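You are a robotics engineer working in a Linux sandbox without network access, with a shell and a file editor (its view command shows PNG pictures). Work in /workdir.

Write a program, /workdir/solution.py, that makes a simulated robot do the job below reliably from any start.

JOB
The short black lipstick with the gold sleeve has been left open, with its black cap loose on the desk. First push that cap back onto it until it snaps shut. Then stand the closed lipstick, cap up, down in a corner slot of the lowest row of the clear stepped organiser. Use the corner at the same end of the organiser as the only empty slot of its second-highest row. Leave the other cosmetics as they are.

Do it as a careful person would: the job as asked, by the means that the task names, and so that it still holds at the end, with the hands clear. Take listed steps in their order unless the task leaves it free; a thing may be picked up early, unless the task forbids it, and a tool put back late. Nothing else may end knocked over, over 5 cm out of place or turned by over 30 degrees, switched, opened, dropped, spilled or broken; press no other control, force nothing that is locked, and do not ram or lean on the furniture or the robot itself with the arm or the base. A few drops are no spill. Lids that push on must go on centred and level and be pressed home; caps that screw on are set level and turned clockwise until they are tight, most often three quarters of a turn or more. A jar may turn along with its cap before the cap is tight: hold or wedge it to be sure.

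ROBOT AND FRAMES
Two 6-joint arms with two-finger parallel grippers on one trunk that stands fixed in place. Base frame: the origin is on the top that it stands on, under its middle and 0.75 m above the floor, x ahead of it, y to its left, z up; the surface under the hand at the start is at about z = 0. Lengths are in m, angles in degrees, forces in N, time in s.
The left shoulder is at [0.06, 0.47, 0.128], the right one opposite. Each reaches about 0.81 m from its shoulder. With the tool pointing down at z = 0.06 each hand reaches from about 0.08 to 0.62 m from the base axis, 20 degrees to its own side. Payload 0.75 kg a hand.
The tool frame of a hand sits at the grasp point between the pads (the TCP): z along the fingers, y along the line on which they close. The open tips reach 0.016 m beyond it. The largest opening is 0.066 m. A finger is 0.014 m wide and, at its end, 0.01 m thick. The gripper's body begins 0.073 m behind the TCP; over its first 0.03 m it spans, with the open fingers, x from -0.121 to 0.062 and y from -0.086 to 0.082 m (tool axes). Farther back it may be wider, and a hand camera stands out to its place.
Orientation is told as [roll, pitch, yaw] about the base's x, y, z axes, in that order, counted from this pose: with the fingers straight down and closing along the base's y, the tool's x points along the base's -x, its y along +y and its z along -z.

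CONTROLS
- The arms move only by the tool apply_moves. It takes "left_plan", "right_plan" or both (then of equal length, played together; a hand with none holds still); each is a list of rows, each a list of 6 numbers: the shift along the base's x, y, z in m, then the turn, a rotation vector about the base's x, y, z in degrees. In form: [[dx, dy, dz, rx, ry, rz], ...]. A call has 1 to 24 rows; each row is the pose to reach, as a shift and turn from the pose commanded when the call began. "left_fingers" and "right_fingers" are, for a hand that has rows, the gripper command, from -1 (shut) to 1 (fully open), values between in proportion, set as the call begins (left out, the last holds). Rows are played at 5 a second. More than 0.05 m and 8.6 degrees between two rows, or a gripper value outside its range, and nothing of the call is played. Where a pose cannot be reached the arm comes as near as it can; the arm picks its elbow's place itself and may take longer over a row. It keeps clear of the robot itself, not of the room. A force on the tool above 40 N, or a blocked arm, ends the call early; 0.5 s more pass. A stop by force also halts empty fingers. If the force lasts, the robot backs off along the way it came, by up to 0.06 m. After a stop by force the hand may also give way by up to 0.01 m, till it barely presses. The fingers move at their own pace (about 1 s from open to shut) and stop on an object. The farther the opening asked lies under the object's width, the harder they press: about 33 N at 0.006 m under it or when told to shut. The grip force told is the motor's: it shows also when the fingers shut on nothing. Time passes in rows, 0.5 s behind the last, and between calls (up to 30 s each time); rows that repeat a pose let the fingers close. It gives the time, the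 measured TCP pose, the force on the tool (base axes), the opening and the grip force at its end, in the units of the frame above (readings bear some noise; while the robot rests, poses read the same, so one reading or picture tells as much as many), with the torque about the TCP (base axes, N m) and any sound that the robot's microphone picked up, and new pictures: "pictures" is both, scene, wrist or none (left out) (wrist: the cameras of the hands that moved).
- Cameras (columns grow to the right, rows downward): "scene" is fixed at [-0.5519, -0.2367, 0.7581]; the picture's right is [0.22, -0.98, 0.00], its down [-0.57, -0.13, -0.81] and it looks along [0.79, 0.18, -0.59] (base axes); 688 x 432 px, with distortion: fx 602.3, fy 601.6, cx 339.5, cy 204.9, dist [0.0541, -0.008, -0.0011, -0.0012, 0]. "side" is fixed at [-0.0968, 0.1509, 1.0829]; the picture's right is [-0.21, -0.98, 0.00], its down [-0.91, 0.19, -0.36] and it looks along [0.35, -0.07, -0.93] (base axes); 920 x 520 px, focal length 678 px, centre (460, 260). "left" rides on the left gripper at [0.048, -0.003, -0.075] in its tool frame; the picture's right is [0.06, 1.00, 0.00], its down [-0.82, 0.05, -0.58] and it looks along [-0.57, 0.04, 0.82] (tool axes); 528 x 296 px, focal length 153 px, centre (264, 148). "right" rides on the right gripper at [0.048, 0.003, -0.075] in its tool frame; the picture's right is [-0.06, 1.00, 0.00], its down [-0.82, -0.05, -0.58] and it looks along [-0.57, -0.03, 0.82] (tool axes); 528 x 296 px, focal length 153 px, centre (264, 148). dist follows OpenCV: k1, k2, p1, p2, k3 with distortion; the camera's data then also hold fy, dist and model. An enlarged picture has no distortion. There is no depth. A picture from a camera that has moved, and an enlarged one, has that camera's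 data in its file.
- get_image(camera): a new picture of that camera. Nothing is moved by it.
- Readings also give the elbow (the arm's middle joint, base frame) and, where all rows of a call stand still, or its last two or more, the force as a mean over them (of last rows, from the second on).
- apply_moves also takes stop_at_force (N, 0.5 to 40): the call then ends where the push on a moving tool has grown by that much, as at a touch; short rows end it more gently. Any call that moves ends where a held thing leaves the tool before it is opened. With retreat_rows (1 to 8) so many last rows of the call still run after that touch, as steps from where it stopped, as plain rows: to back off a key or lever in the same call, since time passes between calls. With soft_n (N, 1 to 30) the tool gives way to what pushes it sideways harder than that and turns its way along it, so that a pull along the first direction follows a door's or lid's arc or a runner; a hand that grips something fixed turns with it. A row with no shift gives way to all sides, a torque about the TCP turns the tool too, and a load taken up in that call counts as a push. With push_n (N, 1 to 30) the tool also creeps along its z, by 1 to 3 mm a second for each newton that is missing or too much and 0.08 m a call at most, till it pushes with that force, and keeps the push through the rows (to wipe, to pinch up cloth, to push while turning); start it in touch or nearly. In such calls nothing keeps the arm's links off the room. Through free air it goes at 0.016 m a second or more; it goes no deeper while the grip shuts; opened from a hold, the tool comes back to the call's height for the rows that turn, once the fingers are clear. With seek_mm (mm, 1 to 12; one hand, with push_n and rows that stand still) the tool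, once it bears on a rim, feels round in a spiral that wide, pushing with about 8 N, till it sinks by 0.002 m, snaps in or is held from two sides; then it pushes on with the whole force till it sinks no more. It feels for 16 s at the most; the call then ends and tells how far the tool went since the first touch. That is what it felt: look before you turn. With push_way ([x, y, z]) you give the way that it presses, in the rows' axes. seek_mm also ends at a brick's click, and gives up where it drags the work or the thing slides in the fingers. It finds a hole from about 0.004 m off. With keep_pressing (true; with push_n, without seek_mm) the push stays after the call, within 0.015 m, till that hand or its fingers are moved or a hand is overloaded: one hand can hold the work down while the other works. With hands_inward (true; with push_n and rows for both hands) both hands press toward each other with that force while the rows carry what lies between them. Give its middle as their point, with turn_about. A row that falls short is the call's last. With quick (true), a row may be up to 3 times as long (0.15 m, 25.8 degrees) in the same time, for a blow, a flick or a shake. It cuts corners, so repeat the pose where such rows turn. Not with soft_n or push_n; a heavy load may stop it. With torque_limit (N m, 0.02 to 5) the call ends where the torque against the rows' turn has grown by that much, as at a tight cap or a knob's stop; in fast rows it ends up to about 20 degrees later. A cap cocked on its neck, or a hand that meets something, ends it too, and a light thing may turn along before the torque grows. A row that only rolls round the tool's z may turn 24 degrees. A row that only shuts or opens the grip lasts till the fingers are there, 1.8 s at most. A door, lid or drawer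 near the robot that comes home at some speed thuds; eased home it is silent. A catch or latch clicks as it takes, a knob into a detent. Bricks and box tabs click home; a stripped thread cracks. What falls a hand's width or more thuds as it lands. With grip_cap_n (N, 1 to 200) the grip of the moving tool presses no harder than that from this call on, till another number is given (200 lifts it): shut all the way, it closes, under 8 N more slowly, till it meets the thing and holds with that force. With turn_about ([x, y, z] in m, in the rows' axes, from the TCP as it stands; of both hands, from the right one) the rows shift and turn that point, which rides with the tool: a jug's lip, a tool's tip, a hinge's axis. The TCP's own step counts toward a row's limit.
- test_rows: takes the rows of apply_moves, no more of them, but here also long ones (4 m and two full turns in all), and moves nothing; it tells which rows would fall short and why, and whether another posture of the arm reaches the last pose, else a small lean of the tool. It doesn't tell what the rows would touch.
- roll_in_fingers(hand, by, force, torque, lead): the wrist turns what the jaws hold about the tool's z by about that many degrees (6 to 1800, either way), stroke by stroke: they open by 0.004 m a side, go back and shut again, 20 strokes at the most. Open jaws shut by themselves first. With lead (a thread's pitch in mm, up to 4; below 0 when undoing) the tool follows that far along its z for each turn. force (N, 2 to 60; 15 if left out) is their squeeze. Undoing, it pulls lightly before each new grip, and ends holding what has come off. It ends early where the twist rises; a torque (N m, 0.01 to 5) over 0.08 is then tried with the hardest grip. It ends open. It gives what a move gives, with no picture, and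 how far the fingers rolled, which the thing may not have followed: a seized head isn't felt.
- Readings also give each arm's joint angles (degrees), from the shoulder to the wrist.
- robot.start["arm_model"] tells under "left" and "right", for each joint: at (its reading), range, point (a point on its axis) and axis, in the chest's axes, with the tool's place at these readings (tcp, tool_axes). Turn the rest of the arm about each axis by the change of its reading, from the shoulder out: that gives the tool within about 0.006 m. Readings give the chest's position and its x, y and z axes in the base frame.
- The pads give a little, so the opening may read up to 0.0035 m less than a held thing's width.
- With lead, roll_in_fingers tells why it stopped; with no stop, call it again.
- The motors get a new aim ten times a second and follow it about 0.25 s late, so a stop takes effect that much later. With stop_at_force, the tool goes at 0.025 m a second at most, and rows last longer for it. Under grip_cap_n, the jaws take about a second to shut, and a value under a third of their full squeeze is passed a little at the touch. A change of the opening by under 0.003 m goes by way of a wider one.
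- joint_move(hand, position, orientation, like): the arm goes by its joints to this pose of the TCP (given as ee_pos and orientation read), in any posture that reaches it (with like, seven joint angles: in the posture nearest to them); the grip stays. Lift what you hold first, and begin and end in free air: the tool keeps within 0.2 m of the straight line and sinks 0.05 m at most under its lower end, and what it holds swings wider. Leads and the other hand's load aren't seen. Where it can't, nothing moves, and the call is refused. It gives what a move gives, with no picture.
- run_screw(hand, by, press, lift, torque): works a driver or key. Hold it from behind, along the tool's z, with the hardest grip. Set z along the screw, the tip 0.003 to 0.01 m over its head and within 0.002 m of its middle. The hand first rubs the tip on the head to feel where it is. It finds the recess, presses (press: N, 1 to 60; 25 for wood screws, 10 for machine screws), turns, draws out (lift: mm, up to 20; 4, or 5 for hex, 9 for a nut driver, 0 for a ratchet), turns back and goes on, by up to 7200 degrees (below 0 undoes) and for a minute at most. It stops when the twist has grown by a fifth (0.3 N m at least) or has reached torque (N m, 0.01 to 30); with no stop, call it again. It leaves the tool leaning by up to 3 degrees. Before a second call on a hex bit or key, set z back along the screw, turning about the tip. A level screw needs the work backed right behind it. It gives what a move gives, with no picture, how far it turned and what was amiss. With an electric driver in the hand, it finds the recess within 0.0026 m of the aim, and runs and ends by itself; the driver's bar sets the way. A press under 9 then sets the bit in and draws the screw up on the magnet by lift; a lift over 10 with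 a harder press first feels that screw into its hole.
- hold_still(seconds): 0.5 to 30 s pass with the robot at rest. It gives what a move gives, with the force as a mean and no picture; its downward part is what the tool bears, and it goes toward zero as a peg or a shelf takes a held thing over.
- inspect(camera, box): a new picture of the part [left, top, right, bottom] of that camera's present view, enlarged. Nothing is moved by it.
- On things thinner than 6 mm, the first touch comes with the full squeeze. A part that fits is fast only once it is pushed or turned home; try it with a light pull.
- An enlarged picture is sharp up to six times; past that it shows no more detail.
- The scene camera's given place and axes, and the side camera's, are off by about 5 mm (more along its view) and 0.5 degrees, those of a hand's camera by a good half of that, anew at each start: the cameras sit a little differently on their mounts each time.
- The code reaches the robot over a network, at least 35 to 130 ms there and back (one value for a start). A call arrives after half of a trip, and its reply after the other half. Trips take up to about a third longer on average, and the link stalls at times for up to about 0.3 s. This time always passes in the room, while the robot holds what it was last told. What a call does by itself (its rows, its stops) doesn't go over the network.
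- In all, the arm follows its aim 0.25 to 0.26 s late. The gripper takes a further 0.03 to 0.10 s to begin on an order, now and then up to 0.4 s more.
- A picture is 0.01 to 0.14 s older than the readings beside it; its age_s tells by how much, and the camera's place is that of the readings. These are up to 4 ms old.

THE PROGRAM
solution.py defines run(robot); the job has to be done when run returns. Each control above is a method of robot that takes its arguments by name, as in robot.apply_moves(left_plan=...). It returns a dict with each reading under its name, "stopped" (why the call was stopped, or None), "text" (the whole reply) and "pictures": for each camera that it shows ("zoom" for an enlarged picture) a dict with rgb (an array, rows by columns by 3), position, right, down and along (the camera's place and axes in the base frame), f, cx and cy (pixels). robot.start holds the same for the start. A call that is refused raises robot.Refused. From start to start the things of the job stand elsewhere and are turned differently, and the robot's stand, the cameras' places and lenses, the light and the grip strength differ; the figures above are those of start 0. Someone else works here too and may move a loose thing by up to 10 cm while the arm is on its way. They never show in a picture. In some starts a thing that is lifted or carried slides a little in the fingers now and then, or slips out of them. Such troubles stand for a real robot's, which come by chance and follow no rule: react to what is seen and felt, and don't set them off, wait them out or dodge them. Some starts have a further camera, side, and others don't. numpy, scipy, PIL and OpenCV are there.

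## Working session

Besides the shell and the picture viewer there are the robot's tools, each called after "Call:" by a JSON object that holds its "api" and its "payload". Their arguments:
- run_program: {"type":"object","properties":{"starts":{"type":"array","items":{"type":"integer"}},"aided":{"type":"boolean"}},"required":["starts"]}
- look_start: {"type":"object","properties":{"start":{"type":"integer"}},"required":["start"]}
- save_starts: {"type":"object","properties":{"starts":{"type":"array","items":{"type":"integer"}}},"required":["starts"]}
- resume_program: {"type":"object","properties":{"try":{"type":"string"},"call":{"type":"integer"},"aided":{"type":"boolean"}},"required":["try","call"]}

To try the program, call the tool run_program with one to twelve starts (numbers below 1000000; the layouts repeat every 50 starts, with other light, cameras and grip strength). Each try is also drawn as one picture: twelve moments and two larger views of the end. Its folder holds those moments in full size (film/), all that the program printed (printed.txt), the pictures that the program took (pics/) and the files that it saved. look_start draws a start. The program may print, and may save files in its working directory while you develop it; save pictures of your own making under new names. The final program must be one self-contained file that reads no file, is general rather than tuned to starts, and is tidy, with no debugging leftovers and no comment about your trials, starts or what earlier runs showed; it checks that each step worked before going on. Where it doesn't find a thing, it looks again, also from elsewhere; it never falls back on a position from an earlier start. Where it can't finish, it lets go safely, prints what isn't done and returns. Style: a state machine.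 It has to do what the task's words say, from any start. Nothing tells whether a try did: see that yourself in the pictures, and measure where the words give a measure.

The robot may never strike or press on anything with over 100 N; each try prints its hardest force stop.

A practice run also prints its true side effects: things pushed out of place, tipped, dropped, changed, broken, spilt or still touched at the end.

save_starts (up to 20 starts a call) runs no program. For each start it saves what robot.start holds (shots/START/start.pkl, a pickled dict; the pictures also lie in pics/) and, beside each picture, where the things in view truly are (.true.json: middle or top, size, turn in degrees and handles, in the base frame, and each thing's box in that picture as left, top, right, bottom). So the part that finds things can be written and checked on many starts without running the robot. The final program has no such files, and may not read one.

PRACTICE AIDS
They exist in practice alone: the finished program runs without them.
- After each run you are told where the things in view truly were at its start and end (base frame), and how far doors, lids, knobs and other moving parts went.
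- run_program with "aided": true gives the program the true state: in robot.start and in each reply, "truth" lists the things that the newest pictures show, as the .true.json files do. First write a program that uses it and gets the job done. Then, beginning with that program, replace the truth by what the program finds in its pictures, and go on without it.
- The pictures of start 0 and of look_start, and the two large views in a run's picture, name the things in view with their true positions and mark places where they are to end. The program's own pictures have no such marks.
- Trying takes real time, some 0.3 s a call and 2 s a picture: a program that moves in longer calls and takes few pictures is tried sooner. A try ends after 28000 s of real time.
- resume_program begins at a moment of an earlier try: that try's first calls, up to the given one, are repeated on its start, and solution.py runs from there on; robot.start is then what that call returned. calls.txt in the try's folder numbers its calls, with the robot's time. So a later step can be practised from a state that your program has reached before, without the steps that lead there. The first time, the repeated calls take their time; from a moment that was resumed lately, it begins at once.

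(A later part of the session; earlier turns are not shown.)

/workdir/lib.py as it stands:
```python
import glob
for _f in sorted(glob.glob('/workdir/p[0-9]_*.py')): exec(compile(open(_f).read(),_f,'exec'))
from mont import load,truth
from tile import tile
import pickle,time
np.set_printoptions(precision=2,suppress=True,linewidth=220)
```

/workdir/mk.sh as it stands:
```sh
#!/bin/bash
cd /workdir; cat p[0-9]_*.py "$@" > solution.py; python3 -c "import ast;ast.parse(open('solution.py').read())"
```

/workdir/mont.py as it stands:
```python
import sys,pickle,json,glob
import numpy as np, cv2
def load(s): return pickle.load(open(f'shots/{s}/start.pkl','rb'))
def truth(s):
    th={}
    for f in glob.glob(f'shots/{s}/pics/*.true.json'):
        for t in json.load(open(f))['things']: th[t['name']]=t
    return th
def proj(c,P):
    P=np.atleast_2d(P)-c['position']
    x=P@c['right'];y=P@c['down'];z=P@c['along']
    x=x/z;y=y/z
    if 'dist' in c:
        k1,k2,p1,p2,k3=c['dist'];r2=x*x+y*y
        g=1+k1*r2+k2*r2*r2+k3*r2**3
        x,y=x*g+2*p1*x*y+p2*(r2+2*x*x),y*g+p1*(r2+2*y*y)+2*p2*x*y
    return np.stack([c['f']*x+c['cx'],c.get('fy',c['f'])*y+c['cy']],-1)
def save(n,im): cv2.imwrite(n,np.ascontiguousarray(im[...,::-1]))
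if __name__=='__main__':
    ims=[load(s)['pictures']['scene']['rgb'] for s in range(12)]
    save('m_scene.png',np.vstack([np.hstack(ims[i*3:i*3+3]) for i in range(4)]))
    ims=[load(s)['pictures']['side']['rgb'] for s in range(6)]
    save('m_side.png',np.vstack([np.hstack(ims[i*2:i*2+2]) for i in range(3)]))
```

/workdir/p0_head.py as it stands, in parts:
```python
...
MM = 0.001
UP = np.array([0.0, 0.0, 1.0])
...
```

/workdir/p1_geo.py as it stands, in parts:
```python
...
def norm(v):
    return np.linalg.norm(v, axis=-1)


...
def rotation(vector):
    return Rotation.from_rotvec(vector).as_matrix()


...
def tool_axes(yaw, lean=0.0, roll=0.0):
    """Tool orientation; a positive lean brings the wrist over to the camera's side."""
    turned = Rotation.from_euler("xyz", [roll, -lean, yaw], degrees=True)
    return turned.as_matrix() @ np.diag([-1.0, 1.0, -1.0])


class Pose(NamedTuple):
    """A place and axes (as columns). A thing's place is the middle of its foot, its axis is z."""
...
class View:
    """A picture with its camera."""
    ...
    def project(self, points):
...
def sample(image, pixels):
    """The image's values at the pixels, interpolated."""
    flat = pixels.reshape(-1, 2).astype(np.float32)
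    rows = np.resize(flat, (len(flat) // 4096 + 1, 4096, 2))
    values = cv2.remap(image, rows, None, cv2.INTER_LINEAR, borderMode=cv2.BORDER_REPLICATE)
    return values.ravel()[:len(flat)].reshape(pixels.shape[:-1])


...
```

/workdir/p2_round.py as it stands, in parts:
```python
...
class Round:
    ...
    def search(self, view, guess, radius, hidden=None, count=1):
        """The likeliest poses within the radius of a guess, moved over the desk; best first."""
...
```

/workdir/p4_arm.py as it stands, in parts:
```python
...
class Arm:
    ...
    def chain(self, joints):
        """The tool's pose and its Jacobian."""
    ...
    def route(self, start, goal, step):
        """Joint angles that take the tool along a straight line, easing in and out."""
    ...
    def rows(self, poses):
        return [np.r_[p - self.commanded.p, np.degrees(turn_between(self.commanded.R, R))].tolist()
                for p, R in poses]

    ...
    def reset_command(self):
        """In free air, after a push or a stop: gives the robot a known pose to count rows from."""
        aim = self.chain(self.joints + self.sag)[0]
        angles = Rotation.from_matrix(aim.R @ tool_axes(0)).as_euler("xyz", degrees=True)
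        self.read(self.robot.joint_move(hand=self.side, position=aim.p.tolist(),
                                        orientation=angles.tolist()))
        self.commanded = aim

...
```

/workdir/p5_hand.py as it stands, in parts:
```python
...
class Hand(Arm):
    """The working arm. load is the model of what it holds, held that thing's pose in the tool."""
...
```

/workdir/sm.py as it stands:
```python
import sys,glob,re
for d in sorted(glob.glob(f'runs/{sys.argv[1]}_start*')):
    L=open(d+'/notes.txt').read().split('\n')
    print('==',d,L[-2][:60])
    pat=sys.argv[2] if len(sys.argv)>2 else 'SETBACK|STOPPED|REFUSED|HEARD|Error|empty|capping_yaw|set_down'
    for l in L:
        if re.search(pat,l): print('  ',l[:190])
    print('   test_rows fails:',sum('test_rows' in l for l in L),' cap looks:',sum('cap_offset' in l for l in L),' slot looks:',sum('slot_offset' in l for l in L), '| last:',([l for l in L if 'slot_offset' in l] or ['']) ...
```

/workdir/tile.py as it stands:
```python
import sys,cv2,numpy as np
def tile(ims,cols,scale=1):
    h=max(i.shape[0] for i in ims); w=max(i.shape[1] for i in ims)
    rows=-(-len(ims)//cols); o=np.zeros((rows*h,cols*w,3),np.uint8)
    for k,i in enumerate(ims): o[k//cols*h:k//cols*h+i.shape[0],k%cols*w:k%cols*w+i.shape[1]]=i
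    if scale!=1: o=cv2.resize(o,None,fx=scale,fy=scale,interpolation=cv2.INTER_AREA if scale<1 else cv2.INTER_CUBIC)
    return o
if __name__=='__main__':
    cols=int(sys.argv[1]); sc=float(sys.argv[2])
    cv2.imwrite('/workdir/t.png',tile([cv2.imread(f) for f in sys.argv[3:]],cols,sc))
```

```bash
cd /workdir; python3 sm.py 019 | cut -c1-170 | grep -v 'capping_yaw -> None' | uniq -f 2; echo; head -60 runs/019_start23/notes.txt | cut -c1-180
```

```text
== runs/019_start16 #75 t=103 let_go -> None 
       empty 0 1.00 0.14 0.14 0.29 0.00 0.03
   #7 t=10 capping_yaw -> -7.3 
   #43 t=60 HEARD snap
   test_rows fails: 0  cap looks: 7  slot looks: 9 | last: #69 t=89 slot_offset -> [0.5 1.3 0.9] slot P[ 348.2 -178.6  
== runs/019_start23 #566 t=167 give_up -> None 
       empty 0 1.00 0.12 0.29 0.38 0.00 0.00
   #49 t=20 SETBACK in grip : the open lipstick is out of reach | cap=0.93
   #92 t=31 SETBACK in grip : the open lipstick is out of reach | cap=0.94
   #178 t=52 SETBACK in grip : the open lipstick is out of reach | cap=0.93
   #221 t=62 SETBACK in grip : the open lipstick is out of reach | cap=0.94
   #307 t=83 SETBACK in grip : the open lipstick is out of reach | cap=0.93
   #350 t=95 SETBACK in grip : the open lipstick is out of reach | cap=0.94
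   #436 t=118 SETBACK in grip : the open lipstick is out of reach | cap=0.93
   #479 t=130 SETBACK in grip : the open lipstick is out of reach | cap=0.94
   #565 t=153 SETBACK in grip : the open lipstick is out of reach | cap=0.93
   test_rows fails: 494  cap looks: 0  slot looks: 0 | last: 
== runs/019_start24 #197 t=208 give_up -> None 
       empty 0 1.00 0.00 0.37 0.29 0.30 0.38
   #13 t=10 capping_yaw -> -57.1 
   #49 t=59 HEARD snap
   #71 t=82 SETBACK in lower : the lipstick would not line up with the slot | org=0.82
   #103 t=113 SETBACK in let_go : the lipstick does not stand in the slot | org=0.45 clos=0.57
   #111 t=122 SETBACK in spot : the closed lipstick is not where it was | clos=0.69
   #119 t=129 SETBACK in spot : the closed lipstick is not where it was | clos=0.68
   #129 t=138 SETBACK in spot : the closed lipstick is not where it was | clos=0.49
   #138 t=148 SETBACK in spot : the closed lipstick is not where it was | clos=0.65
   #146 t=155 SETBACK in spot : the closed lipstick is not where it was | clos=0.70
   #154 t=162 SETBACK in spot : the closed lipstick is not where it was | clos=0.68
   #162 t=169 SETBACK in spot : the closed lipstick is not where it was | clos=0.69
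   #170 t=177 SETBACK in spot : the closed lipstick is not where it was | clos=0.68
   #186 t=191 SETBACK in spot : the closed lipstick is not where it was | clos=0.69
   #194 t=198 SETBACK in spot : the closed lipstick is not where it was | clos=0.70
   test_rows fails: 6  cap looks: 7  slot looks: 14 | last: #99 t=107 slot_offset -> [1.9 1.5 0. ] slot P[ 338.  -232.7 
== runs/019_start3 #47 t=65 SETBACK in set_down : there is no room on the desk 
       empty 0 1.00 0.00 0.29 0.38 0.47 0.00
   #10 t=20 capping_yaw -> -2.5 
   #44 t=61 SETBACK in hook : the arm fell short of its aim | cap=1.00 open=0.93
   #46 t=65 REFUSED joint_move it found no way there; nothing moved
   #47 t=65 SETBACK in set_down : there is no room on the desk | cap=1.00 open=0.93
   test_rows fails: 0  cap looks: 5  slot looks: 0 | last: 
== runs/019_start35 #68 t=96 let_go -> None 
       empty 0 1.00 0.27 0.25 0.29 0.09 0.00
   #7 t=10 capping_yaw -> 10.2 
   #46 t=61 HEARD snap
   test_rows fails: 0  cap looks: 7  slot looks: 4 | last: #62 t=82 slot_offset -> [0.7 0.6 1.6] slot P[ 302.6 -190.3  
== runs/019_start38 #95 t=125 let_go -> None 
       empty 0 1.00 0.00 0.25 0.29 0.26 0.41
   #12 t=20 capping_yaw -> 21.2 
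   #67 t=83 HEARD snap
   test_rows fails: 14  cap looks: 10  slot looks: 7 | last: #89 t=111 slot_offset -> [0.4 0.9 1.5] slot P[ 298.  -175.  

#4 t=11 make_way -> choose_slot 
    empty 0 1.00 0.12 0.29 0.38 0.00 0.00
#7 t=20 choose_slot -> take_stock col 0 slot P[ 297.2 -234.5    4.9] ax[ 3.6 -0.1] org=0.96
#9 t=20 find -> open lipstick P[  61.8 -346.1    0. ] ax[0. 0.] open=0.96
#10 t=20 test_rows: right hand would fall short: row 7, 8 (row 7: the arm would meet the robot's body; short by 0.033 m and 0.0 degrees; no clear post
#11 t=20 test_rows: right hand would fall short: row 7, 8 (row 7: the arm would meet the robot's body; short by 0.033 m and 0.0 degrees; no clear post
#12 t=20 test_rows: right hand would fall short: row 7, 8 (row 7: the arm would meet the robot's body; short by 0.033 m and 0.0 degrees; no clear post
#13 t=20 test_rows: right hand would fall short: row 6, 7 (row 6: the arm would meet the robot's body; short by 0.033 m and 0.0 degrees; no clear post
#14 t=20 test_rows: right hand would fall short: row 5, 6, 7, 8 (row 5: the arm would meet the robot's body; short by 0.009 m and 2.0 degrees; no clea
#15 t=20 test_rows: right hand would fall short: row 7, 8 (row 7: the arm would meet the robot's body; short by 0.033 m and 0.0 degrees; no clear post
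#16 t=20 test_rows: right hand would fall short: row 4, 5, 6, 7 (row 4: the arm would meet the robot's body; short by 0.006 m and 1.0 degrees; no clea
#17 t=20 test_rows: right hand would fall short: row 5, 6, 7, 8 (row 5: the arm would meet the robot's body; short by 0.028 m and 7.0 degrees; no clea
#18 t=20 test_rows: right hand would fall short: row 7, 8 (row 7: the arm would meet the robot's body; short by 0.028 m and 0.0 degrees; no clear post
#19 t=20 test_rows: right hand would fall short: row 5, 6, 7, 8 (row 5: the arm would meet the robot's body; short by 0.011 m and 3.0 degrees; no clea
#20 t=20 test_rows: right hand would fall short: row 8 (row 8: the arm would meet the robot's body; short by 0.019 m and 16.0 degrees; no clear postur
#21 t=20 test_rows: right hand would fall short: row 6, 7, 8 (row 6: the arm would meet the robot's body; short by 0.009 m and 3.0 degrees; no clear p
#22 t=20 test_rows: right hand would fall short: row 5, 6, 7, 8 (row 5: joint 6 at its end (1 is at the shoulder); short by 0.01 m and 4.0 degrees; no
#22 t=20 capping_yaw -> None 
#22 t=20 take_stock -> take_lipstick 
#24 t=20 find -> cap P[  77.  -118.3    0. ] ax[0. 0.] cap=0.93
#25 t=20 test_rows: right hand would fall short: row 6 (row 6: the arm would meet the robot's body; short by 0.092 m and 0.0 degrees; no clear posture
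#26 t=20 test_rows: right hand would fall short: row 7 (row 7: the arm would meet the robot's body; short by 0.09 m and 0.0 degrees; no clear posture 
#27 t=20 test_rows: right hand would fall short: row 6 (row 6: the arm would meet the robot's body; short by 0.092 m and 0.0 degrees; no clear posture
#28 t=20 test_rows: right hand would fall short: row 7 (row 7: the arm would meet the robot's body; short by 0.09 m and 0.0 degrees; no clear posture 
#29 t=20 test_rows: right hand would fall short: row 6 (row 6: the arm would meet the robot's body; short by 0.092 m and 0.0 degrees; no clear posture
#30 t=20 test_rows: right hand would fall short: row 7 (row 7: the arm would meet the robot's body; short by 0.09 m and 0.0 degrees; no clear posture 
#31 t=20 test_rows: right hand would fall short: row 6 (row 6: the arm would meet the robot's body; short by 0.09 m and 0.0 degrees; no clear posture 
#32 t=20 test_rows: right hand would fall short: row 7 (row 7: the arm would meet the robot's body; short by 0.067 m and 0.0 degrees; no clear posture
#33 t=20 test_rows: right hand would fall short: row 7 (row 7: the arm would meet the robot's body; short by 0.09 m and 0.0 degrees; no clear posture 
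#34 t=20 test_rows: right hand would fall short: row 6 (row 6: the arm would meet the robot's body; short by 0.051 m and 0.0 degrees; no clear posture
#35 t=20 test_rows: right hand would fall short: row 7 (row 7: the arm would meet the robot's body; short by 0.086 m and 0.0 degrees; no clear posture
#36 t=20 test_rows: right hand would fall short: row 7 (row 7: the arm would meet the robot's body; short by 0.055 m and 0.0 degrees; no clear posture
#37 t=20 test_rows: right hand would fall short: row 5, 6, 7 (row 5: joint 6 at its end (1 is at the shoulder); short by 0.008 m and 3.0 degrees; no c
#38 t=20 test_rows: right hand would fall short: row 7 (row 7: the arm would meet the robot's body; short by 0.078 m and 0.0 degrees; no clear posture
#39 t=20 test_rows: right hand would fall short: row 4, 5, 6, 7 (row 4: joint 6 at its end (1 is at the shoulder); short by 0.017 m and 71.0 degrees; 
#40 t=20 test_rows: right hand would fall short: row 4, 5, 6, 7 (row 4: joint 6 at its end (1 is at the shoulder); short by 0.016 m and 69.0 degrees; 
#41 t=20 test_rows: right hand would fall short: row 7 (row 7: the arm would meet the robot's body; short by 0.089 m and 0.0 degrees; no clear posture
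#42 t=20 test_rows: right hand would fall short: row 5, 6, 7 (row 5: joint 6 at its end (1 is at the shoulder); short by 0.009 m and 54.0 degrees; no 
#43 t=20 test_rows: right hand would fall short: row 7 (row 7: the arm would meet the robot's body; short by 0.089 m and 0.0 degrees; no clear posture
#44 t=20 test_rows: right hand would fall short: row 5, 6, 7 (row 5: joint 6 at its end (1 is at the shoulder); short by 0.012 m and 71.0 degrees; no 
#45 t=20 test_rows: right hand would fall short: row 7 (row 7: the arm would meet the robot's body; short by 0.089 m and 0.0 degrees; no clear posture
#46 t=20 test_rows: right hand would fall short: row 5, 6, 7 (row 5: joint 6 at its end (1 is at the shoulder); short by 0.011 m and 77.0 degrees; no 
#47 t=20 test_rows: right hand would fall short: row 7 (row 7: the arm would meet the robot's body; short by 0.089 m and 0.0 degrees; no clear posture
#48 t=20 test_rows: right hand would fall short: row 7 (row 7: the arm would meet the robot's body; short by 0.089 m and 0.0 degrees; no clear posture
#49 t=20 test_rows: right hand would fall short: row 7 (row 7: the arm would meet the robot's body; short by 0.089 m and 0.0 degrees; no clear posture
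#49 t=20 SETBACK in grip : the open lipstick is out of reach | cap=0.93
#50 t=31 recover -> take_stock 
#52 t=31 find -> open lipstick P[  61.8 -346.1    0. ] ax[0. 0.] open=0.96
#53 t=31 test_rows: right hand would fall short: row 7, 8 (row 7: the arm would meet the robot's body; short by 0.033 m and 0.0 degrees; no clear post
#54 t=31 test_rows: right hand would fall short: row 7, 8 (row 7: the arm would meet the robot's body; short by 0.033 m and 0.0 degrees; no clear post
#55 t=31 test_rows: right hand would fall short: row 7, 8 (row 7: the arm would meet the robot's body; short by 0.033 m and 0.0 degrees; no clear post
#56 t=31 test_rows: right hand would fall short: row 6, 7 (row 6: the arm would meet the robot's body; short by 0.033 m and 0.0 degrees; no clear post
#57 t=31 test_rows: right hand would fall short: row 5, 6, 7, 8 (row 5: the arm would meet the robot's body; short by 0.009 m and 2.0 degrees; no clea
#58 t=31 test_rows: right hand would fall short: row 7, 8 (row 7: the arm would meet the robot's body; short by 0.033 m and 0.0 degrees; no clear post
#59 t=31 test_rows: right hand would fall short: row 4, 5, 6, 7 (row 4: the arm would meet the robot's body; short by 0.006 m and 1.0 degrees; no clea
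#60 t=31 test_rows: right hand would fall short: row 5, 6, 7, 8 (row 5: the arm would meet the robot's body; short by 0.03 m and 7.0 degrees; no clear
#61 t=31 test_rows: right hand would fall short: row 7, 8 (row 7: the arm would meet the robot's body; short by 0.028 m and 0.0 degrees; no clear post
#62 t=31 test_rows: right hand would fall short: row 5, 6, 7, 8 (row 5: the arm would meet the robot's body; short by 0.009 m and 2.0 degrees; no clea
#63 t=31 test_rows: right hand would fall short: row 8 (row 8: the arm would meet the robot's body; short by 0.019 m and 16.0 degrees; no clear postur
#64 t=31 test_rows: right hand would fall short: row 6, 7, 8 (row 6: the arm would meet the robot's body; short by 0.009 m and 3.0 degrees; no clear p
```

```bash
cd /workdir; head -50 runs/019_start3/notes.txt | cut -c1-200
```

```text
#4 t=11 make_way -> choose_slot 
    empty 0 1.00 0.00 0.29 0.38 0.47 0.00
#7 t=20 choose_slot -> take_stock col 0 slot P[ 304.8 -164.6   -0.9] ax[-4.6 -2.3] org=0.95
#9 t=20 find -> open lipstick P[  75.4 -115.6    0. ] ax[0. 0.] open=0.93
#10 t=20 capping_yaw -> -2.5 
#10 t=20 take_stock -> take_cap 
#12 t=20 find -> cap P[ 77.9 -52.5   0. ] ax[0. 0.] cap=0.81
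#16 t=30 spot -> P[ 69.7 -39.7  -1.6] ax[ 0.3 -2.4] cap=0.85
#18 t=32 spot -> P[ 69.3 -40.4  -0.6] ax[-0.2 -2.2] cap=0.85
#24 t=39 spot -> P[ 69.  -41.1  -0.9] ax[-0.1 -2.2] cap=0.88
#25 t=41 grip -> None held P[14.2  0.  47.6] ax[-15.1  -0. ] w=18.2 cap=0.88
#28 t=46 measure_load -> None held P[14.2  0.1 48.3] ax[-14.8  -3.1] w=18.2 cap=1.00
#28 t=46 take_cap -> bring_cap 
#30 t=49 measure_load -> None held P[14.3  0.1 48.2] ax[-14.7  -3. ] w=18.2 cap=0.99
#31 t=49 spot -> P[  64.7 -101.8   -3.5] ax[ 0.6 -1.2] open=0.95
#33 t=50 spot -> P[  64.6 -101.8   -3.4] ax[ 0.8 -1.1] open=0.94
#33 t=50 bring_cap -> hook 
#35 t=52 cap_offset -> [-10.    4.   12.6] lip P[  65.  -102.1   -3.9] ax[ 0.9 -1.1] capTilt [20.7 -1.3] cap=1.00 open=0.95
#37 t=53 cap_offset -> [-10.    4.1  12.4] lip P[  64.9 -102.1   -3.7] ax[ 0.9 -1.1] capTilt [20.6 -1.4] cap=1.00 open=0.94
#39 t=54 cap_offset -> [-13.3   3.9  11.3] lip P[  65.1 -102.4   -3.7] ax[ 0.9 -1.1] capTilt [20.6 -1.4] cap=1.00 open=0.95
#41 t=56 cap_offset -> [-18.1   3.2   7.4] lip P[  65.  -102.7   -3.7] ax[ 0.9 -1.1] capTilt [20.5 -1.8] cap=1.00 open=0.94
#43 t=58 cap_offset -> [-22.7   3.4   2.6] lip P[  65.4 -103.2   -3.9] ax[ 1.  -1.1] capTilt [20.7 -2.6] cap=1.00 open=0.93
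#44 t=61 SETBACK in hook : the arm fell short of its aim | cap=1.00 open=0.93
#46 t=65 REFUSED joint_move it found no way there; nothing moved
#46 t=65 REFUSED joint_move it found no way there; nothing moved
#46 t=65 REFUSED joint_move it found no way there; nothing moved
#46 t=65 REFUSED joint_move it found no way there; nothing moved
#46 t=65 REFUSED joint_move it found no way there; nothing moved
#46 t=65 REFUSED joint_move it found no way there; nothing moved
#46 t=65 REFUSED joint_move it found no way there; nothing moved
#46 t=65 REFUSED joint_move it found no way there; nothing moved
#46 t=65 REFUSED joint_move it found no way there; nothing moved
#46 t=65 REFUSED joint_move it found no way there; nothing moved
#46 t=65 REFUSED joint_move it found no way there; nothing moved
#46 t=65 REFUSED joint_move it found no way there; nothing moved
#47 t=65 SETBACK in set_down : there is no room on the desk | cap=1.00 open=0.93
```

```bash
cd /workdir; head -100 runs/019_start24/notes.txt | cut -c1-170
```

```text
#1 t=1 make_way -> choose_slot 
    empty 0 1.00 0.00 0.37 0.29 0.30 0.38
#4 t=10 choose_slot -> take_stock col 0 slot P[ 326.  -235.1    0.8] ax[ 0.5 -1.7] org=0.92
#6 t=10 find -> open lipstick P[  93.5 -314.4    0. ] ax[0. 0.] open=1.00
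#7 t=10 test_rows: right hand would fall short: row 7, 8 (row 7: the arm would meet the robot's body; short by 0.005 m and 0.0 degrees; no clear post
#8 t=10 test_rows: right hand would fall short: row 6, 7 (row 6: the arm would meet the robot's body; short by 0.007 m and 0.0 degrees; no clear post
#9 t=10 test_rows: right hand would fall short: row 8 (row 8: the arm would meet the robot's body; short by 0.012 m and 10.0 degrees; no clear postur
#10 t=10 test_rows: right hand would fall short: row 6, 7 (row 6: the arm would meet the robot's body; short by 0.007 m and 0.0 degrees; no clear post
#11 t=10 test_rows: right hand would fall short: row 8 (row 8: the arm would meet the robot's body; short by 0.006 m and 5.0 degrees; no clear posture
#12 t=10 test_rows: right hand would fall short: row 6, 7 (row 6: the arm would meet the robot's body; short by 0.021 m and 0.0 degrees; no clear post
#13 t=10 capping_yaw -> -57.1 
#13 t=10 take_stock -> take_cap 
#15 t=10 find -> cap P[ 135.3 -101.     0. ] ax[0. 0.] cap=1.00
#19 t=19 spot -> P[ 120.5 -111.6    5.1] ax[3.1 0.2] cap=0.91
#21 t=21 spot -> P[ 122.3 -112.1    6.7] ax[2.6 0.5] cap=0.91
#24 t=25 spot -> P[ 124.6 -111.9    6.3] ax[2.3 0.6] cap=0.94
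#25 t=27 grip -> None held P[ 5.7  0.  32.7] ax[-14.4   0. ] w=18.6 cap=0.94
#28 t=32 measure_load -> None held P[ 5.4 -0.4 32.7] ax[-14.4  -0.3] w=18.6 cap=0.98
#28 t=32 take_cap -> bring_cap 
#30 t=37 measure_load -> None held P[ 5.5 -0.4 32.6] ax[-14.2  -0.1] w=18.6 cap=1.00
#31 t=37 spot -> P[  77.6 -321.     5.5] ax[1.2 1.5] open=0.98
#33 t=39 spot -> P[  78.4 -321.9    5.2] ax[1.1 1.4] open=0.97
#33 t=39 bring_cap -> hook 
#35 t=41 cap_offset -> [3.6 0.  3.8] lip P[  78.7 -321.4    5.5] ax[1.1 1.4] capTilt [19.6 -0.4] cap=0.93 open=0.99
#37 t=43 cap_offset -> [3.1 0.3 0.6] lip P[  78.6 -321.6    5.5] ax[1.  1.4] capTilt [20.6 -0.9] cap=0.91 open=0.98
#39 t=45 cap_offset -> [-0.8  0.2  0.4] lip P[  79.  -321.3    5.5] ax[ 1.6 -0.4] capTilt [22.3 -1.7] cap=0.95 open=0.98
#39 t=45 hook -> slide_on 
#41 t=46 cap_offset -> [-0.5  0.  -0.7] lip P[  79.2 -321.4    5.4] ax[1.7 0.1] capTilt [20.9 -0.3] cap=0.93 open=0.98
#43 t=49 cap_offset -> [-0.6  0.  -2. ] lip P[  78.8 -321.5    5.8] ax[2.7 0.1] capTilt [14.7  1. ] cap=1.00 open=0.97
#45 t=51 cap_offset -> [-0.3  0.  -4.7] lip P[  78.7 -321.5    6.3] ax[1.6 1.5] capTilt [5.8 0.8] cap=1.00 open=0.91
#47 t=54 cap_offset -> [ -0.1   0.2 -10.1] lip P[  78.6 -321.1    6.9] ax[0.8 1.6] capTilt [-0.8  0.2] cap=0.93 open=0.84
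#48 t=57 slide_on -> press 
#49 t=59 HEARD snap
#49 t=59 push -> None [  78.5 -313.1   66.5] F[-0.63, 1.64, 13.63]
#52 t=63 measure_load -> None held P[ 9.8 -1.5 59.9] ax[-13.3   1. ] w=18.2 clos=1.00
#52 t=63 press -> carry 
#54 t=68 measure_load -> None held P[10.1 -1.4 59.3] ax[-12.9   1. ] w=18.5 clos=0.83
#55 t=68 carry -> lower col 0 slot P[ 334.5 -233.4    4. ] ax[ 6.9 -2.9] org=0.90
#58 t=72 measure_load -> None held P[10.  -1.3 60.3] ax[-13.9   1. ] w=18.5 clos=0.92
#58 t=72 slot_offset -> [-1.4 -4.2 35.3] slot P[ 336.5 -230.5    6.9] ax[ 6.7 -3.1] tilt [ 1.1 -0. ] org=0.81
#60 t=74 slot_offset -> [ 1.4  0.5 38.3] slot P[ 335.6 -230.7    7.4] ax[ 7.  -2.9] tilt [ 0.3 -0.8] clos=0.96 org=0.81
#62 t=76 slot_offset -> [ 0.7 -0.3 39.3] slot P[ 335.6 -230.4    6.8] ax[ 6.8 -3. ] tilt [ 0.3 -0.8] clos=0.96 org=0.83
#64 t=77 slot_offset -> [ 1.3 -0.7 38.7] slot P[ 335.7 -230.6    7.2] ax[ 6.8 -3. ] tilt [ 0.2 -0.7] clos=0.96 org=0.83
#67 t=79 measure_load -> None held P[10.2 -1.4 59.4] ax[-13.   1.] w=18.5 clos=0.97
#67 t=79 slot_offset -> [-0.9  1.1 42. ] slot P[ 335.3 -230.9    7.1] ax[ 7. -3.] tilt [-1.  -0.6] org=0.82
#70 t=81 measure_load -> None held P[10.1 -1.3 59.6] ax[-13.3   0.9] w=18.5 clos=0.96
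#70 t=81 slot_offset -> [-1.4 -1.9 39.3] slot P[ 335.8 -230.4    7. ] ax[ 6.9 -3.1] tilt [ 0.  -0.1] org=0.82
#71 t=82 SETBACK in lower : the lipstick would not line up with the slot | org=0.82
#75 t=87 measure_load -> None held P[10.2 -1.3 59.2] ax[-12.9   0.9] w=18.4 clos=0.91
#75 t=87 recover -> take_stock 
#75 t=87 take_stock -> carry 
#77 t=89 measure_load -> None held P[10.2 -1.3 59.2] ax[-13.    0.9] w=18.4 clos=0.88
#78 t=89 carry -> lower col 0 slot P[ 334.2 -228.7    6.7] ax[ 5.2 -3.1] org=0.93
#81 t=93 measure_load -> None held P[10.2 -1.3 59.4] ax[-13.2   0.9] w=18.4 clos=0.98
#81 t=93 slot_offset -> [-2.7  2.2 39.7] slot P[ 335.2 -231.4    6.8] ax[ 7.1 -2.9] tilt [-1.5 -0.4] org=0.80
#84 t=95 measure_load -> None held P[10.2 -1.3 59.3] ax[-13.1   0.9] w=18.4 clos=0.99
#84 t=95 slot_offset -> [-0.5  0.6 40.4] slot P[ 335.7 -231.     6.8] ax[ 6.9 -3. ] tilt [-1.6 -0.4] org=0.81
#87 t=97 measure_load -> None held P[10.2 -1.3 59.5] ax[-13.3   0.9] w=18.4 clos=0.98
#87 t=97 slot_offset -> [-2.7 -0.  21.9] slot P[ 336.8 -231.5    7.5] ax[ 7.  -2.7] tilt [ 0.2 -0.4] org=0.80
#90 t=99 measure_load -> None held P[10.2 -1.3 59.6] ax[-13.4   0.9] w=18.4 clos=0.96
#90 t=99 slot_offset -> [-0.9 -0.8 22.7] slot P[ 337.  -231.4    7.5] ax[ 6.9 -2.8] tilt [ 0.3 -0.5] org=0.83
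#93 t=101 measure_load -> None held P[10.2 -1.3 59.5] ax[-13.3   0.9] w=18.4 clos=0.96
#93 t=101 slot_offset -> [-0.2 -0.4 23.2] slot P[ 336.8 -231.4    7.6] ax[ 7.  -2.7] tilt [ 0.  -0.6] org=0.81
#95 t=103 slot_offset -> [-1.8  0.2  9.2] slot P[ 338.2 -232.3    7. ] ax[ 6.9 -2.8] tilt [-0.1  0.3] clos=0.84 org=0.71
#97 t=105 slot_offset -> [-0.7 -1.   8.8] slot P[ 338.5 -231.9    6.5] ax[ 6.7 -3. ] tilt [0.3 0.5] clos=0.96 org=0.76
#99 t=107 slot_offset -> [1.9 1.5 0. ] slot P[ 338.  -232.7    8.7] ax[ 7.3 -2.2] tilt [0.  0.6] clos=0.65 org=0.73
#99 t=107 lower -> let_go 
#103 t=113 SETBACK in let_go : the lipstick does not stand in the slot | org=0.45 clos=0.57
#104 t=114 recover -> take_stock 
#106 t=114 find -> closed lipstick P[ 364.3 -229.3    0. ] ax[0. 0.] clos=0.98
#111 t=122 SETBACK in spot : the closed lipstick is not where it was | clos=0.69
#112 t=123 recover -> take_stock 
#114 t=123 find -> closed lipstick P[ 364.4 -229.3    0. ] ax[0. 0.] clos=0.98
#119 t=129 SETBACK in spot : the closed lipstick is not where it was | clos=0.68
#120 t=130 recover -> take_stock 
#122 t=130 find -> closed lipstick P[ 363.4 -229.3    0. ] ax[0. 0.] clos=0.98
#127 t=136 spot -> P[ 342.4 -233.5    3.2] ax[-0.3  2.9] clos=0.71
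#129 t=138 SETBACK in spot : the closed lipstick is not where it was | clos=0.49
#132 t=143 recover -> take_stock 
#134 t=143 find -> closed lipstick P[ 364.3 -229.3    0. ] ax[0. 0.] clos=0.98
#138 t=148 SETBACK in spot : the closed lipstick is not where it was | clos=0.65
#139 t=149 recover -> take_stock 
#141 t=149 find -> closed lipstick P[ 362.9 -229.5    0. ] ax[0. 0.] clos=0.98
#146 t=155 SETBACK in spot : the closed lipstick is not where it was | clos=0.70
#147 t=156 recover -> take_stock 
#149 t=156 find -> closed lipstick P[ 363.4 -229.2    0. ] ax[0. 0.] clos=0.98
#154 t=162 SETBACK in spot : the closed lipstick is not where it was | clos=0.68
#155 t=163 recover -> take_stock 
#157 t=163 find -> closed lipstick P[ 364.4 -229.2    0. ] ax[0. 0.] clos=0.98
#162 t=169 SETBACK in spot : the closed lipstick is not where it was | clos=0.69
#163 t=170 recover -> take_stock 
#165 t=170 find -> closed lipstick P[ 363.4 -229.2    0. ] ax[0. 0.] clos=0.98
#170 t=177 SETBACK in spot : the closed lipstick is not where it was | clos=0.68
#171 t=178 recover -> take_stock 
#173 t=178 find -> closed lipstick P[ 363.4 -229.2    0. ] ax[0. 0.] clos=0.98
#178 t=184 SETBACK in spot : the closed lipstick is not where it was | clos=0.68
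#179 t=185 recover -> take_stock 
#181 t=185 find -> closed lipstick P[ 363.4 -229.3    0. ] ax[0. 0.] clos=0.98
#186 t=191 SETBACK in spot : the closed lipstick is not where it was | clos=0.69
#187 t=192 recover -> take_stock 
```

```bash
cd /workdir; python3 - <<'E'
import pickle,numpy as np
log=pickle.load(open('runs/019_start3/log.pkl','rb'))
for i in (14,15,17,19,20,21,22,23,32,34,36,38,40,42,44,45):
    n,k,o=log[i]
    extra=[l for l in o['text'].split('\n') if not l.startswith(('time','left','right_','chest','right joints'))]
    print(i,n,o.get('right_ee_pos'),o.get('right_orientation'),o.get('right_wrist_force'),extra, [x for x in o if x not in log[14][2]])
log=pickle.load(open('runs/019_start23/log.pkl','rb'))
for i in (10,20,25,34,36): print(log[i][2]['text'])
E
```

```text
14 apply_moves [0.0782, -0.0523, 0.139] [-0.1, -15.0, -2.3] [0.4, -3.9, -4.8] [] []
15 apply_moves [0.0781, -0.051, 0.0866] [0.2, -15.0, -2.4] [0.7, 5.0, 1.2] [] []
17 apply_moves [0.0698, -0.0431, 0.0623] [2.5, -14.6, -3.1] [0.0, -3.3, 0.3] [] []
19 apply_moves [0.0697, -0.0425, 0.0503] [2.5, -14.7, -3.1] [0.3, 1.1, 5.7] ["right hand out of reach, approached as far as the arm can: row 2 (row 2: the arm would meet the robot's body; short by 0.004 m and 0.0 degrees)"] ['right hand out of reach, approached as far as the arm can']
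20 apply_moves [0.0696, -0.0455, 0.0474] [0.6, -15.1, -2.6] [0.4, -11.3, 2.5] ["right hand out of reach, approached as far as the arm can: row 5 (row 5: the arm would meet the robot's body; short by 0.005 m and 1.0 degrees)"] ['right hand out of reach, approached as far as the arm can']
21 apply_moves [0.0699, -0.0467, 0.0472] [-0.4, -15.2, -2.5] [2.5, -12.4, 0.1] ["right hand out of reach, approached as far as the arm can: row 3 (row 3: the arm would meet the robot's body; short by 0.004 m and 0.0 degrees)"] ['right hand out of reach, approached as far as the arm can']
22 apply_moves [0.0697, -0.0467, 0.0481] [-0.7, -15.3, -2.5] [1.7, -12.9, 0.0] ["right hand out of reach, approached as far as the arm can: row 4 (row 4: the arm would meet the robot's body; short by 0.007 m and 1.0 degrees)"] ['right hand out of reach, approached as far as the arm can']
23 apply_moves [0.0699, -0.0475, 0.0489] [-1.1, -15.3, -2.5] [1.4, -10.3, 1.5] ["right hand out of reach, approached as far as the arm can: row 4 (row 4: the arm would meet the robot's body; short by 0.005 m and 0.0 degrees)"] ['right hand out of reach, approached as far as the arm can']
32 apply_moves [0.0569, -0.1029, 0.1175] [-2.5, -34.7, -1.7] [3.8, -10.8, -1.2] ["right hand out of reach, approached as far as the arm can: row 1 (row 1: the arm would meet the robot's body; short by 0.016 m and 0.0 degrees)"] ['right hand out of reach, approached as far as the arm can']
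34 apply_moves [0.0596, -0.1042, 0.1065] [-4.1, -35.1, -0.7] [1.3, -2.1, 4.6] ["right hand out of reach, approached as far as the arm can: row 6 (row 6: the arm would meet the robot's body; short by 0.005 m and 0.0 degrees)"] ['right hand out of reach, approached as far as the arm can']
36 apply_moves [0.0595, -0.1042, 0.1063] [-4.1, -35.1, -0.7] [0.7, -2.4, 4.0] ["right hand out of reach, approached as far as the arm can: row 1 (row 1: the arm would meet the robot's body; short by 0.009 m and 3.0 degrees)"] ['right hand out of reach, approached as far as the arm can']
38 apply_moves [0.063, -0.1042, 0.1052] [-3.9, -35.0, -1.5] [-0.3, 1.1, 4.7] ["right hand out of reach, approached as far as the arm can: row 4 (row 4: the arm would meet the robot's body; short by 0.005 m and 0.0 degrees)"] ['right hand out of reach, approached as far as the arm can']
40 apply_moves [0.0681, -0.1038, 0.1011] [-4.1, -34.9, -2.0] [1.2, -1.7, 4.5] ["right hand out of reach, approached as far as the arm can: row 5 (row 5: the arm would meet the robot's body; short by 0.004 m and 1.0 degrees)"] ['right hand out of reach, approached as far as the arm can']
42 apply_moves [0.0727, -0.1036, 0.0961] [-4.8, -35.0, -2.2] [1.4, -5.7, 3.6] ["right hand out of reach, approached as far as the arm can: row 7 (row 7: the arm would meet the robot's body; short by 0.006 m and 1.0 degrees)"] ['right hand out of reach, approached as far as the arm can']
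44 apply_moves [0.0772, -0.1014, 0.0869] [-6.3, -35.3, -2.0] [1.4, -1.0, 0.6] ["right hand out of reach, approached as far as the arm can: row 8 (row 8: the arm would meet the robot's body; short by 0.004 m and 1.0 degrees)"] ['right hand out of reach, approached as far as the arm can']
45 apply_moves [0.1083, -0.0992, 0.1265] [-8.1, -35.8, -5.4] [-0.6, 2.3, 0.5] [] []
right hand would fall short: row 7, 8 (row 7: the arm would meet the robot's body; short by 0.033 m and 0.0 degrees; no clear posture reaches the last pose from here)
right hand would fall short: row 8 (row 8: the arm would meet the robot's body; short by 0.019 m and 16.0 degrees; no clear posture reaches the last pose from here)
right hand would fall short: row 6 (row 6: the arm would meet the robot's body; short by 0.092 m and 0.0 degrees; no clear posture reaches the last pose from here)
right hand would fall short: row 6 (row 6: the arm would meet the robot's body; short by 0.051 m and 0.0 degrees; no clear posture reaches the last pose from here)
right hand would fall short: row 7 (row 7: the arm would meet the robot's body; short by 0.055 m and 0.0 degrees; no clear posture reaches the last pose from here; it does with the tool turned by [-30.0, 0.0, 0.0] degrees about the base axes)
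```

View /workdir/runs/019_start3/film.png

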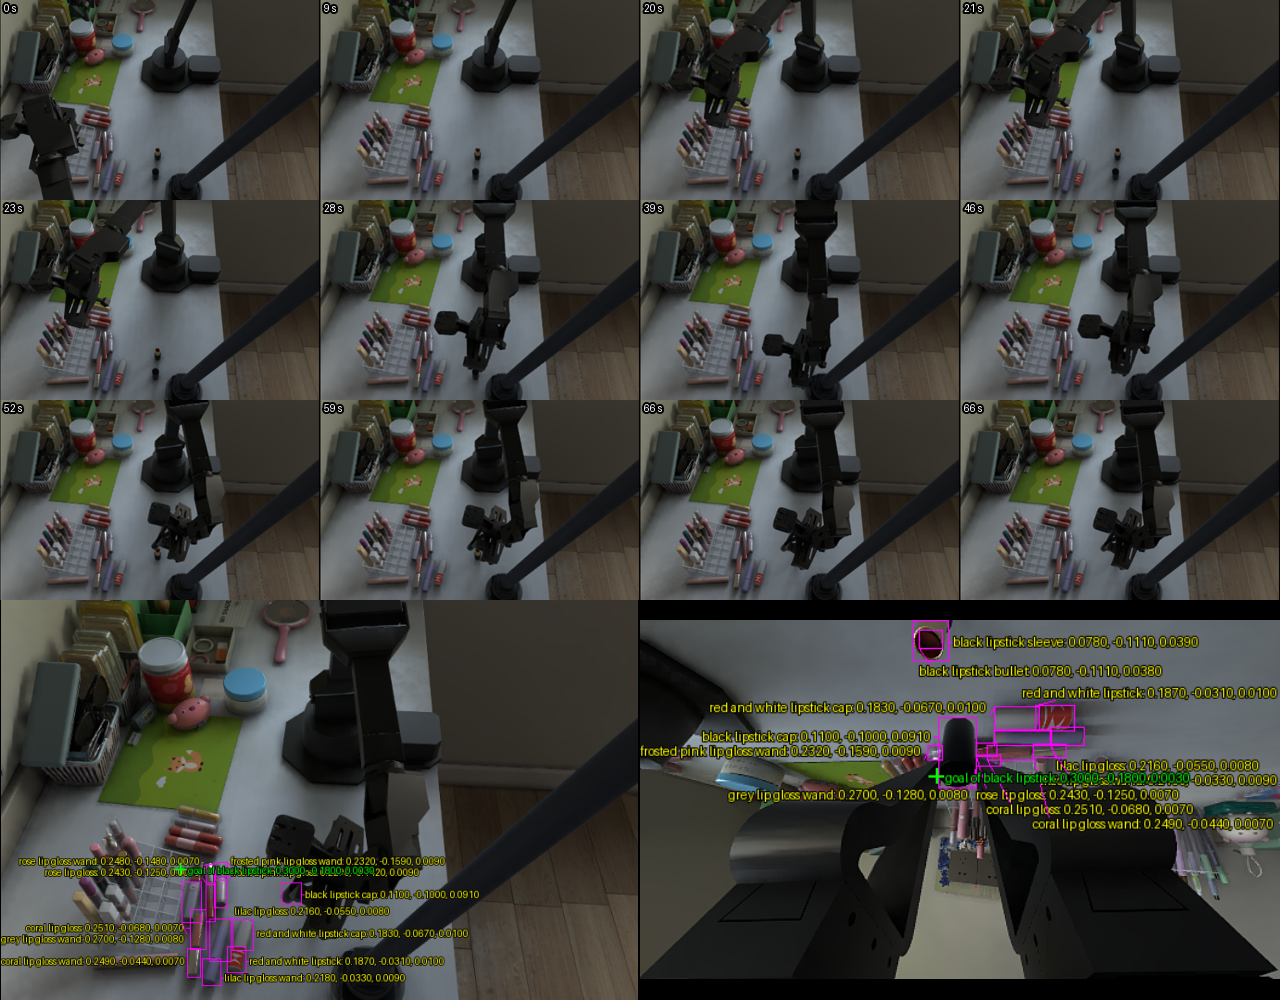

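```bash
cd /workdir; cat > x_map.py <<'E'

import re
def run(robot):
    hand = Hand(robot, 'right'); hand.reset_command()
    waist = hand.joint_points[0] * [1, 1, 0]
    out = open('map.txt', 'w')
    def limit(poses):
        way = hand.route(hand.joints, poses[0], 0.05)
        way = [hand.chain(j)[0] for j in way[len(way) // 6::len(way) // 6 + 1]]
        try: t = robot.test_rows(right_plan=hand.rows(way + poses))['text']
        except robot.Refused as e: return None, 'R'
        if 'every row' in t: return len(poses) - 1, ' '
        n = int(re.search(r'row (\d+)', t).group(1)) - 1 - len(way)
        return (n - 1 if n > 0 else None), ('j' if 'joint' in t else 'b')
    offs = range(-165, 166, 30)
    print('offs      ' + ' '.join('%4d' % o for o in offs), file=out)
    radii = np.arange(250, 95, -10)
    for z in (.024, .06):
        for lean in (-25, 0, 15, 25, 35, 45):
            line = 'base z%2d l%3d' % (z * 1000, lean)
            for off in offs:
                n, why = limit([Pose(waist + [0, r * MM, z], tool_axes(90 + off, lean)) for r in radii])
                line += ' %4s' % (('--' if n is None else str(radii[n])) + why)
            print(line, file=out)
    radii = np.arange(200, 45, -10)
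    for ang in (-30, -60, -90):
        d = rotation(np.radians(ang) * UP)[:, 0]
        for z, lean in ((.03, 15), (.07, 35)):
            line = 'post a%d l%3d' % (ang, lean)
            for off in offs:
                n, why = limit([Pose(d * r * MM + z * UP, tool_axes(88 + off, lean)) for r in radii])
                line += ' %4s' % (('--' if n is None else str(radii[n])) + why)
            print(line, file=out)
    out.close()
E
./mk.sh x_map.py
```

```text
(no output)
```

Call:
{"api": "run_program", "payload": {"starts": [0], "aided": true}}

```text
start 0: the program ran to its end; ended at 64 s after 217 calls; force stops 0; side effects: none; picture: runs/020_start0/film.png
truly, at the start (base frame, m): black lipstick middle [0.154, -0.091, 0.014], turned 95.0 degrees; front row sixth slot top [0.35, -0.18, 0.003], turned -89.0 degrees; sweet tub lid middle [0.451, -0.58, 0.109], turned -128.0 degrees; black sunglasses middle [0.548, -0.431, 0.094], turned -98.0 degrees; canister lid middle [0.494, 0.618, 0.108], turned -30.0 degrees; plastic sticker wallet middle [0.353, 0.474, 0.014], turned -72.0 degrees; powder compact lid middle [0.4, -0.516, 0.025], turned to 0.1 degrees (shut 0.0, open 100.0); powder compact catch middle [0.378, -0.497, 0.01], slid to -0.0 (shut 0.0, open 0.002); small wire sunglasses middle [0.528, -0.381, 0.065], turned -90.0 degrees; purple exercise book middle [0.33, 0.442, 0.01], turned -85.0 degrees; colourful sticker magazine middle [0.351, 0.415, 0.006], turned -87.0 degrees; lamp head middle [0.55, 0.62, 0.153], turned to -0.1 degrees (shut -15.0, open 50.0); green mouse mat middle [0.412, -0.414, 0.001], turned -93.0 degrees; pink piglet powder compact middle [0.4, -0.516, 0.008], turned -132.0 degrees; white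 charger cord middle [0.498, 0.566, 0.039]; lower puzzle magazine middle [0.343, 0.419, 0.002], turned -87.0 degrees
truly, at the end (base frame, m): black lipstick middle [0.154, -0.091, 0.014], turned 95.0 degrees; front row sixth slot top [0.35, -0.18, 0.003], turned -89.0 degrees; sweet tub lid middle [0.451, -0.58, 0.109], turned -128.0 degrees; black sunglasses middle [0.548, -0.431, 0.094], turned -98.0 degrees; canister lid middle [0.494, 0.618, 0.108], turned -30.0 degrees; plastic sticker wallet middle [0.353, 0.474, 0.014], turned -72.0 degrees; powder compact lid middle [0.4, -0.516, 0.025], turned to 0.1 degrees (shut 0.0, open 100.0); powder compact catch middle [0.378, -0.497, 0.01], slid to -0.0 (shut 0.0, open 0.002); small wire sunglasses middle [0.528, -0.381, 0.065], turned -90.0 degrees; purple exercise book middle [0.33, 0.442, 0.01], turned -85.0 degrees; colourful sticker magazine middle [0.351, 0.415, 0.006], turned -87.0 degrees; lamp head middle [0.55, 0.62, 0.153], turned to -0.1 degrees (shut -15.0, open 50.0); green mouse mat middle [0.412, -0.414, 0.001], turned -93.0 degrees; pink piglet powder compact middle [0.4, -0.516, 0.008], turned -132.0 degrees; white charger cord middle [0.498, 0.566, 0.039]; lower puzzle magazine middle [0.343, 0.419, 0.002], turned -87.0 degrees
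truly, parts that move: powder compact lid turns from 0 (shut) to 100 (open) degrees: 0.1 at the start, 0.1 to 0.1 on the way, 0.1 at the end; powder compact catch slides from 0 (shut) to 2 (open) mm: -0 at the start, -0 to -0 on the way, -0 at the end; lamp head turns from -15 (shut) to 50 (open) degrees: -0.1 at the start, -0.1 to -0.1 on the way, -0.1 at the end
```

```bash
cd /workdir; cat runs/020_start0/map.txt
```

```text
offs      -165 -135 -105  -75  -45  -15   15   45   75  105  135  165
base z24 l-25  --b 210b 190b 170b 150b 120b 130b 160b 170b  --j  --j  --j
base z24 l  0 160b 170b 180b 180b 160b 140b 150b 170b 170b  --j  --j  --j
base z24 l 15 140b 160b 170b 200b 180b 190b 190b 200b 180b  --j  --j  --j
base z24 l 25 130b 160b 170b 210b 210b 200b 200b 210b 190b  --j  --j  --j
base z24 l 35 120b 150b 170b 210b 220b 210b 210b 220b 190b  --j  --j  --j
base z24 l 45 120b 150b 170b 210b 240b 230b 220b 230b 190b  --j  --j  --j
base z60 l-25 210b 180b 170b 160b 140b 120b 130b 150b 170b  --j  --j  --j
base z60 l  0 140b 170b 170b 170b 150b 130b 140b 160b 170b  --j  --j  --j
base z60 l 15 130b 160b 170b 170b 160b 130b 140b 170b 170b  --j  --j  --j
base z60 l 25 130b 160b 170b 180b 180b 150b 150b 170b 170b  --j  --j  --j
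base z60 l 35 140b 150b 170b 180b 190b 200b 190b 190b 170b  --j  --j  --j
base z60 l 45 140b 160b 170b 180b 200b 210b 210b 200b 170b  --j  --j  --j
post a-30 l 15 120b 100b 110b 110b 120b 110b  90b  80b  90b  --j  --j  --j
post a-30 l 35 120b 110b 120b 120b 100b  90b  70b  50   50   --j  --j  --j
post a-60 l 15 100b 110b 110b 120b 100b  90b  80b 100b  80b  --j  --j  --j
post a-60 l 35 110b 140b 130b 110b  80b  70b  50   50   70b  --j  --j  --j
post a-90 l 15  --j 110b 120b 100b  90b  80b 110b  90b 100b  --j  --j  --j
post a-90 l 35  --j 140b 120b  80b  70b  50   50   70b  80b  --j  --j  --j
```

```bash
cd /workdir; cat > t5.py <<'E'
from lib import *
waist=np.array([.06,-.47,0])
spots=[waist + radius * rotation(np.radians(b) * UP)[:, 0] for radius in (0.24,0.28) for b in range(55, 106, 10)]
patch = np.array(list(product(np.arange(-40, 41, 2), np.arange(-40, 41, 2), [0]))) * MM; patch = patch[norm(patch) < 40 * MM]
ims=[]
for s in range(0,40):
    d=load(s); p=d['pictures']['scene']; view=View(p)
    shade=np.log(view.grey+12)
    detail=np.abs(cv2.GaussianBlur(shade,(0,0),1.5)-cv2.GaussianBlur(shade,(0,0),4))
    v=np.array([sample(detail,view.project(q+patch)).max() for q in spots]); b=np.array([sample(view.grey,view.project(q+patch)).min() for q in spots])
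    if s<16: print(s,v,b.round(0)[[0,3,8]],np.median(view.grey).round())
    if s in (0,3,14,23,30,22):
        im=np.ascontiguousarray(p['rgb'][...,::-1])
        for q,x in zip(spots,v): cv2.circle(im,tuple(view.project(q).astype(int)),2,(0,255,0) if x<.07 else (0,0,255),-1)
        ims.append(im)
cv2.imwrite('t.png',tile(ims,3,.8))
E
python3 t5.py
```

```text
0 [0.01 0.01 0.01 0.01 0.01 0.01 0.01 0.01 0.01 0.01 0.01 0.01] [167. 132. 146.] 105.0
1 [0.01 0.01 0.01 0.01 0.01 0.01 0.01 0.01 0.01 0.01 0.3  0.03] [133.  94. 108.] 80.0
2 [0.01 0.01 0.01 0.01 0.01 0.02 0.01 0.57 0.19 0.01 0.01 0.01] [150.  93. 106.] 64.0
3 [0.02 0.01 0.01 0.01 0.01 0.01 0.39 0.01 0.01 0.15 0.01 0.01] [132. 103. 110.] 57.0
4 [0.01 0.01 0.01 0.01 0.01 0.01 0.03 0.01 0.09 0.05 0.01 0.01] [158. 105. 122.] 88.0
5 [0.01 0.07 0.73 0.55 0.01 0.01 0.05 0.7  0.73 0.73 0.01 0.01] [137.   6.   6.] 85.0
6 [0.01 0.01 0.01 0.01 0.01 0.01 0.01 0.01 0.01 0.07 0.01 0.01] [141.  93. 103.] 68.0
7 [0.02 0.01 0.18 0.48 0.56 0.01 0.1  0.01 0.03 0.02 0.01 0.01] [139.   9. 101.] 109.0
8 [0.01 0.01 0.01 0.01 0.01 0.01 0.01 0.01 0.1  0.35 0.02 0.01] [185. 136. 145.] 99.0
9 [0.01 0.01 0.01 0.01 0.01 0.01 0.03 0.01 0.64 0.09 0.01 0.01] [138.  98.   9.] 90.0
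10 [0.01 0.58 0.61 0.6  0.01 0.01 0.04 0.58 0.57 0.18 0.01 0.01] [105.  10.  12.] 106.0
11 [0.01 0.01 0.01 0.01 0.01 0.01 0.01 0.01 0.01 0.64 0.66 0.21] [128. 121. 137.] 95.0
12 [0.01 0.01 0.01 0.01 0.01 0.01 0.01 0.01 0.03 0.01 0.01 0.01] [157. 132. 139.] 95.0
13 [0.01 0.01 0.01 0.01 0.01 0.01 0.01 0.01 0.3  0.59 0.01 0.01] [167. 121. 118.] 69.0
14 [0.01 0.02 0.02 0.06 0.02 0.11 0.01 0.01 0.07 0.36 0.11 0.3 ] [155. 109. 130.] 89.0
15 [0.14 0.02 0.02 0.01 0.01 0.01 0.06 0.01 0.02 0.01 0.01 0.01] [145. 155. 155.] 108.0
```

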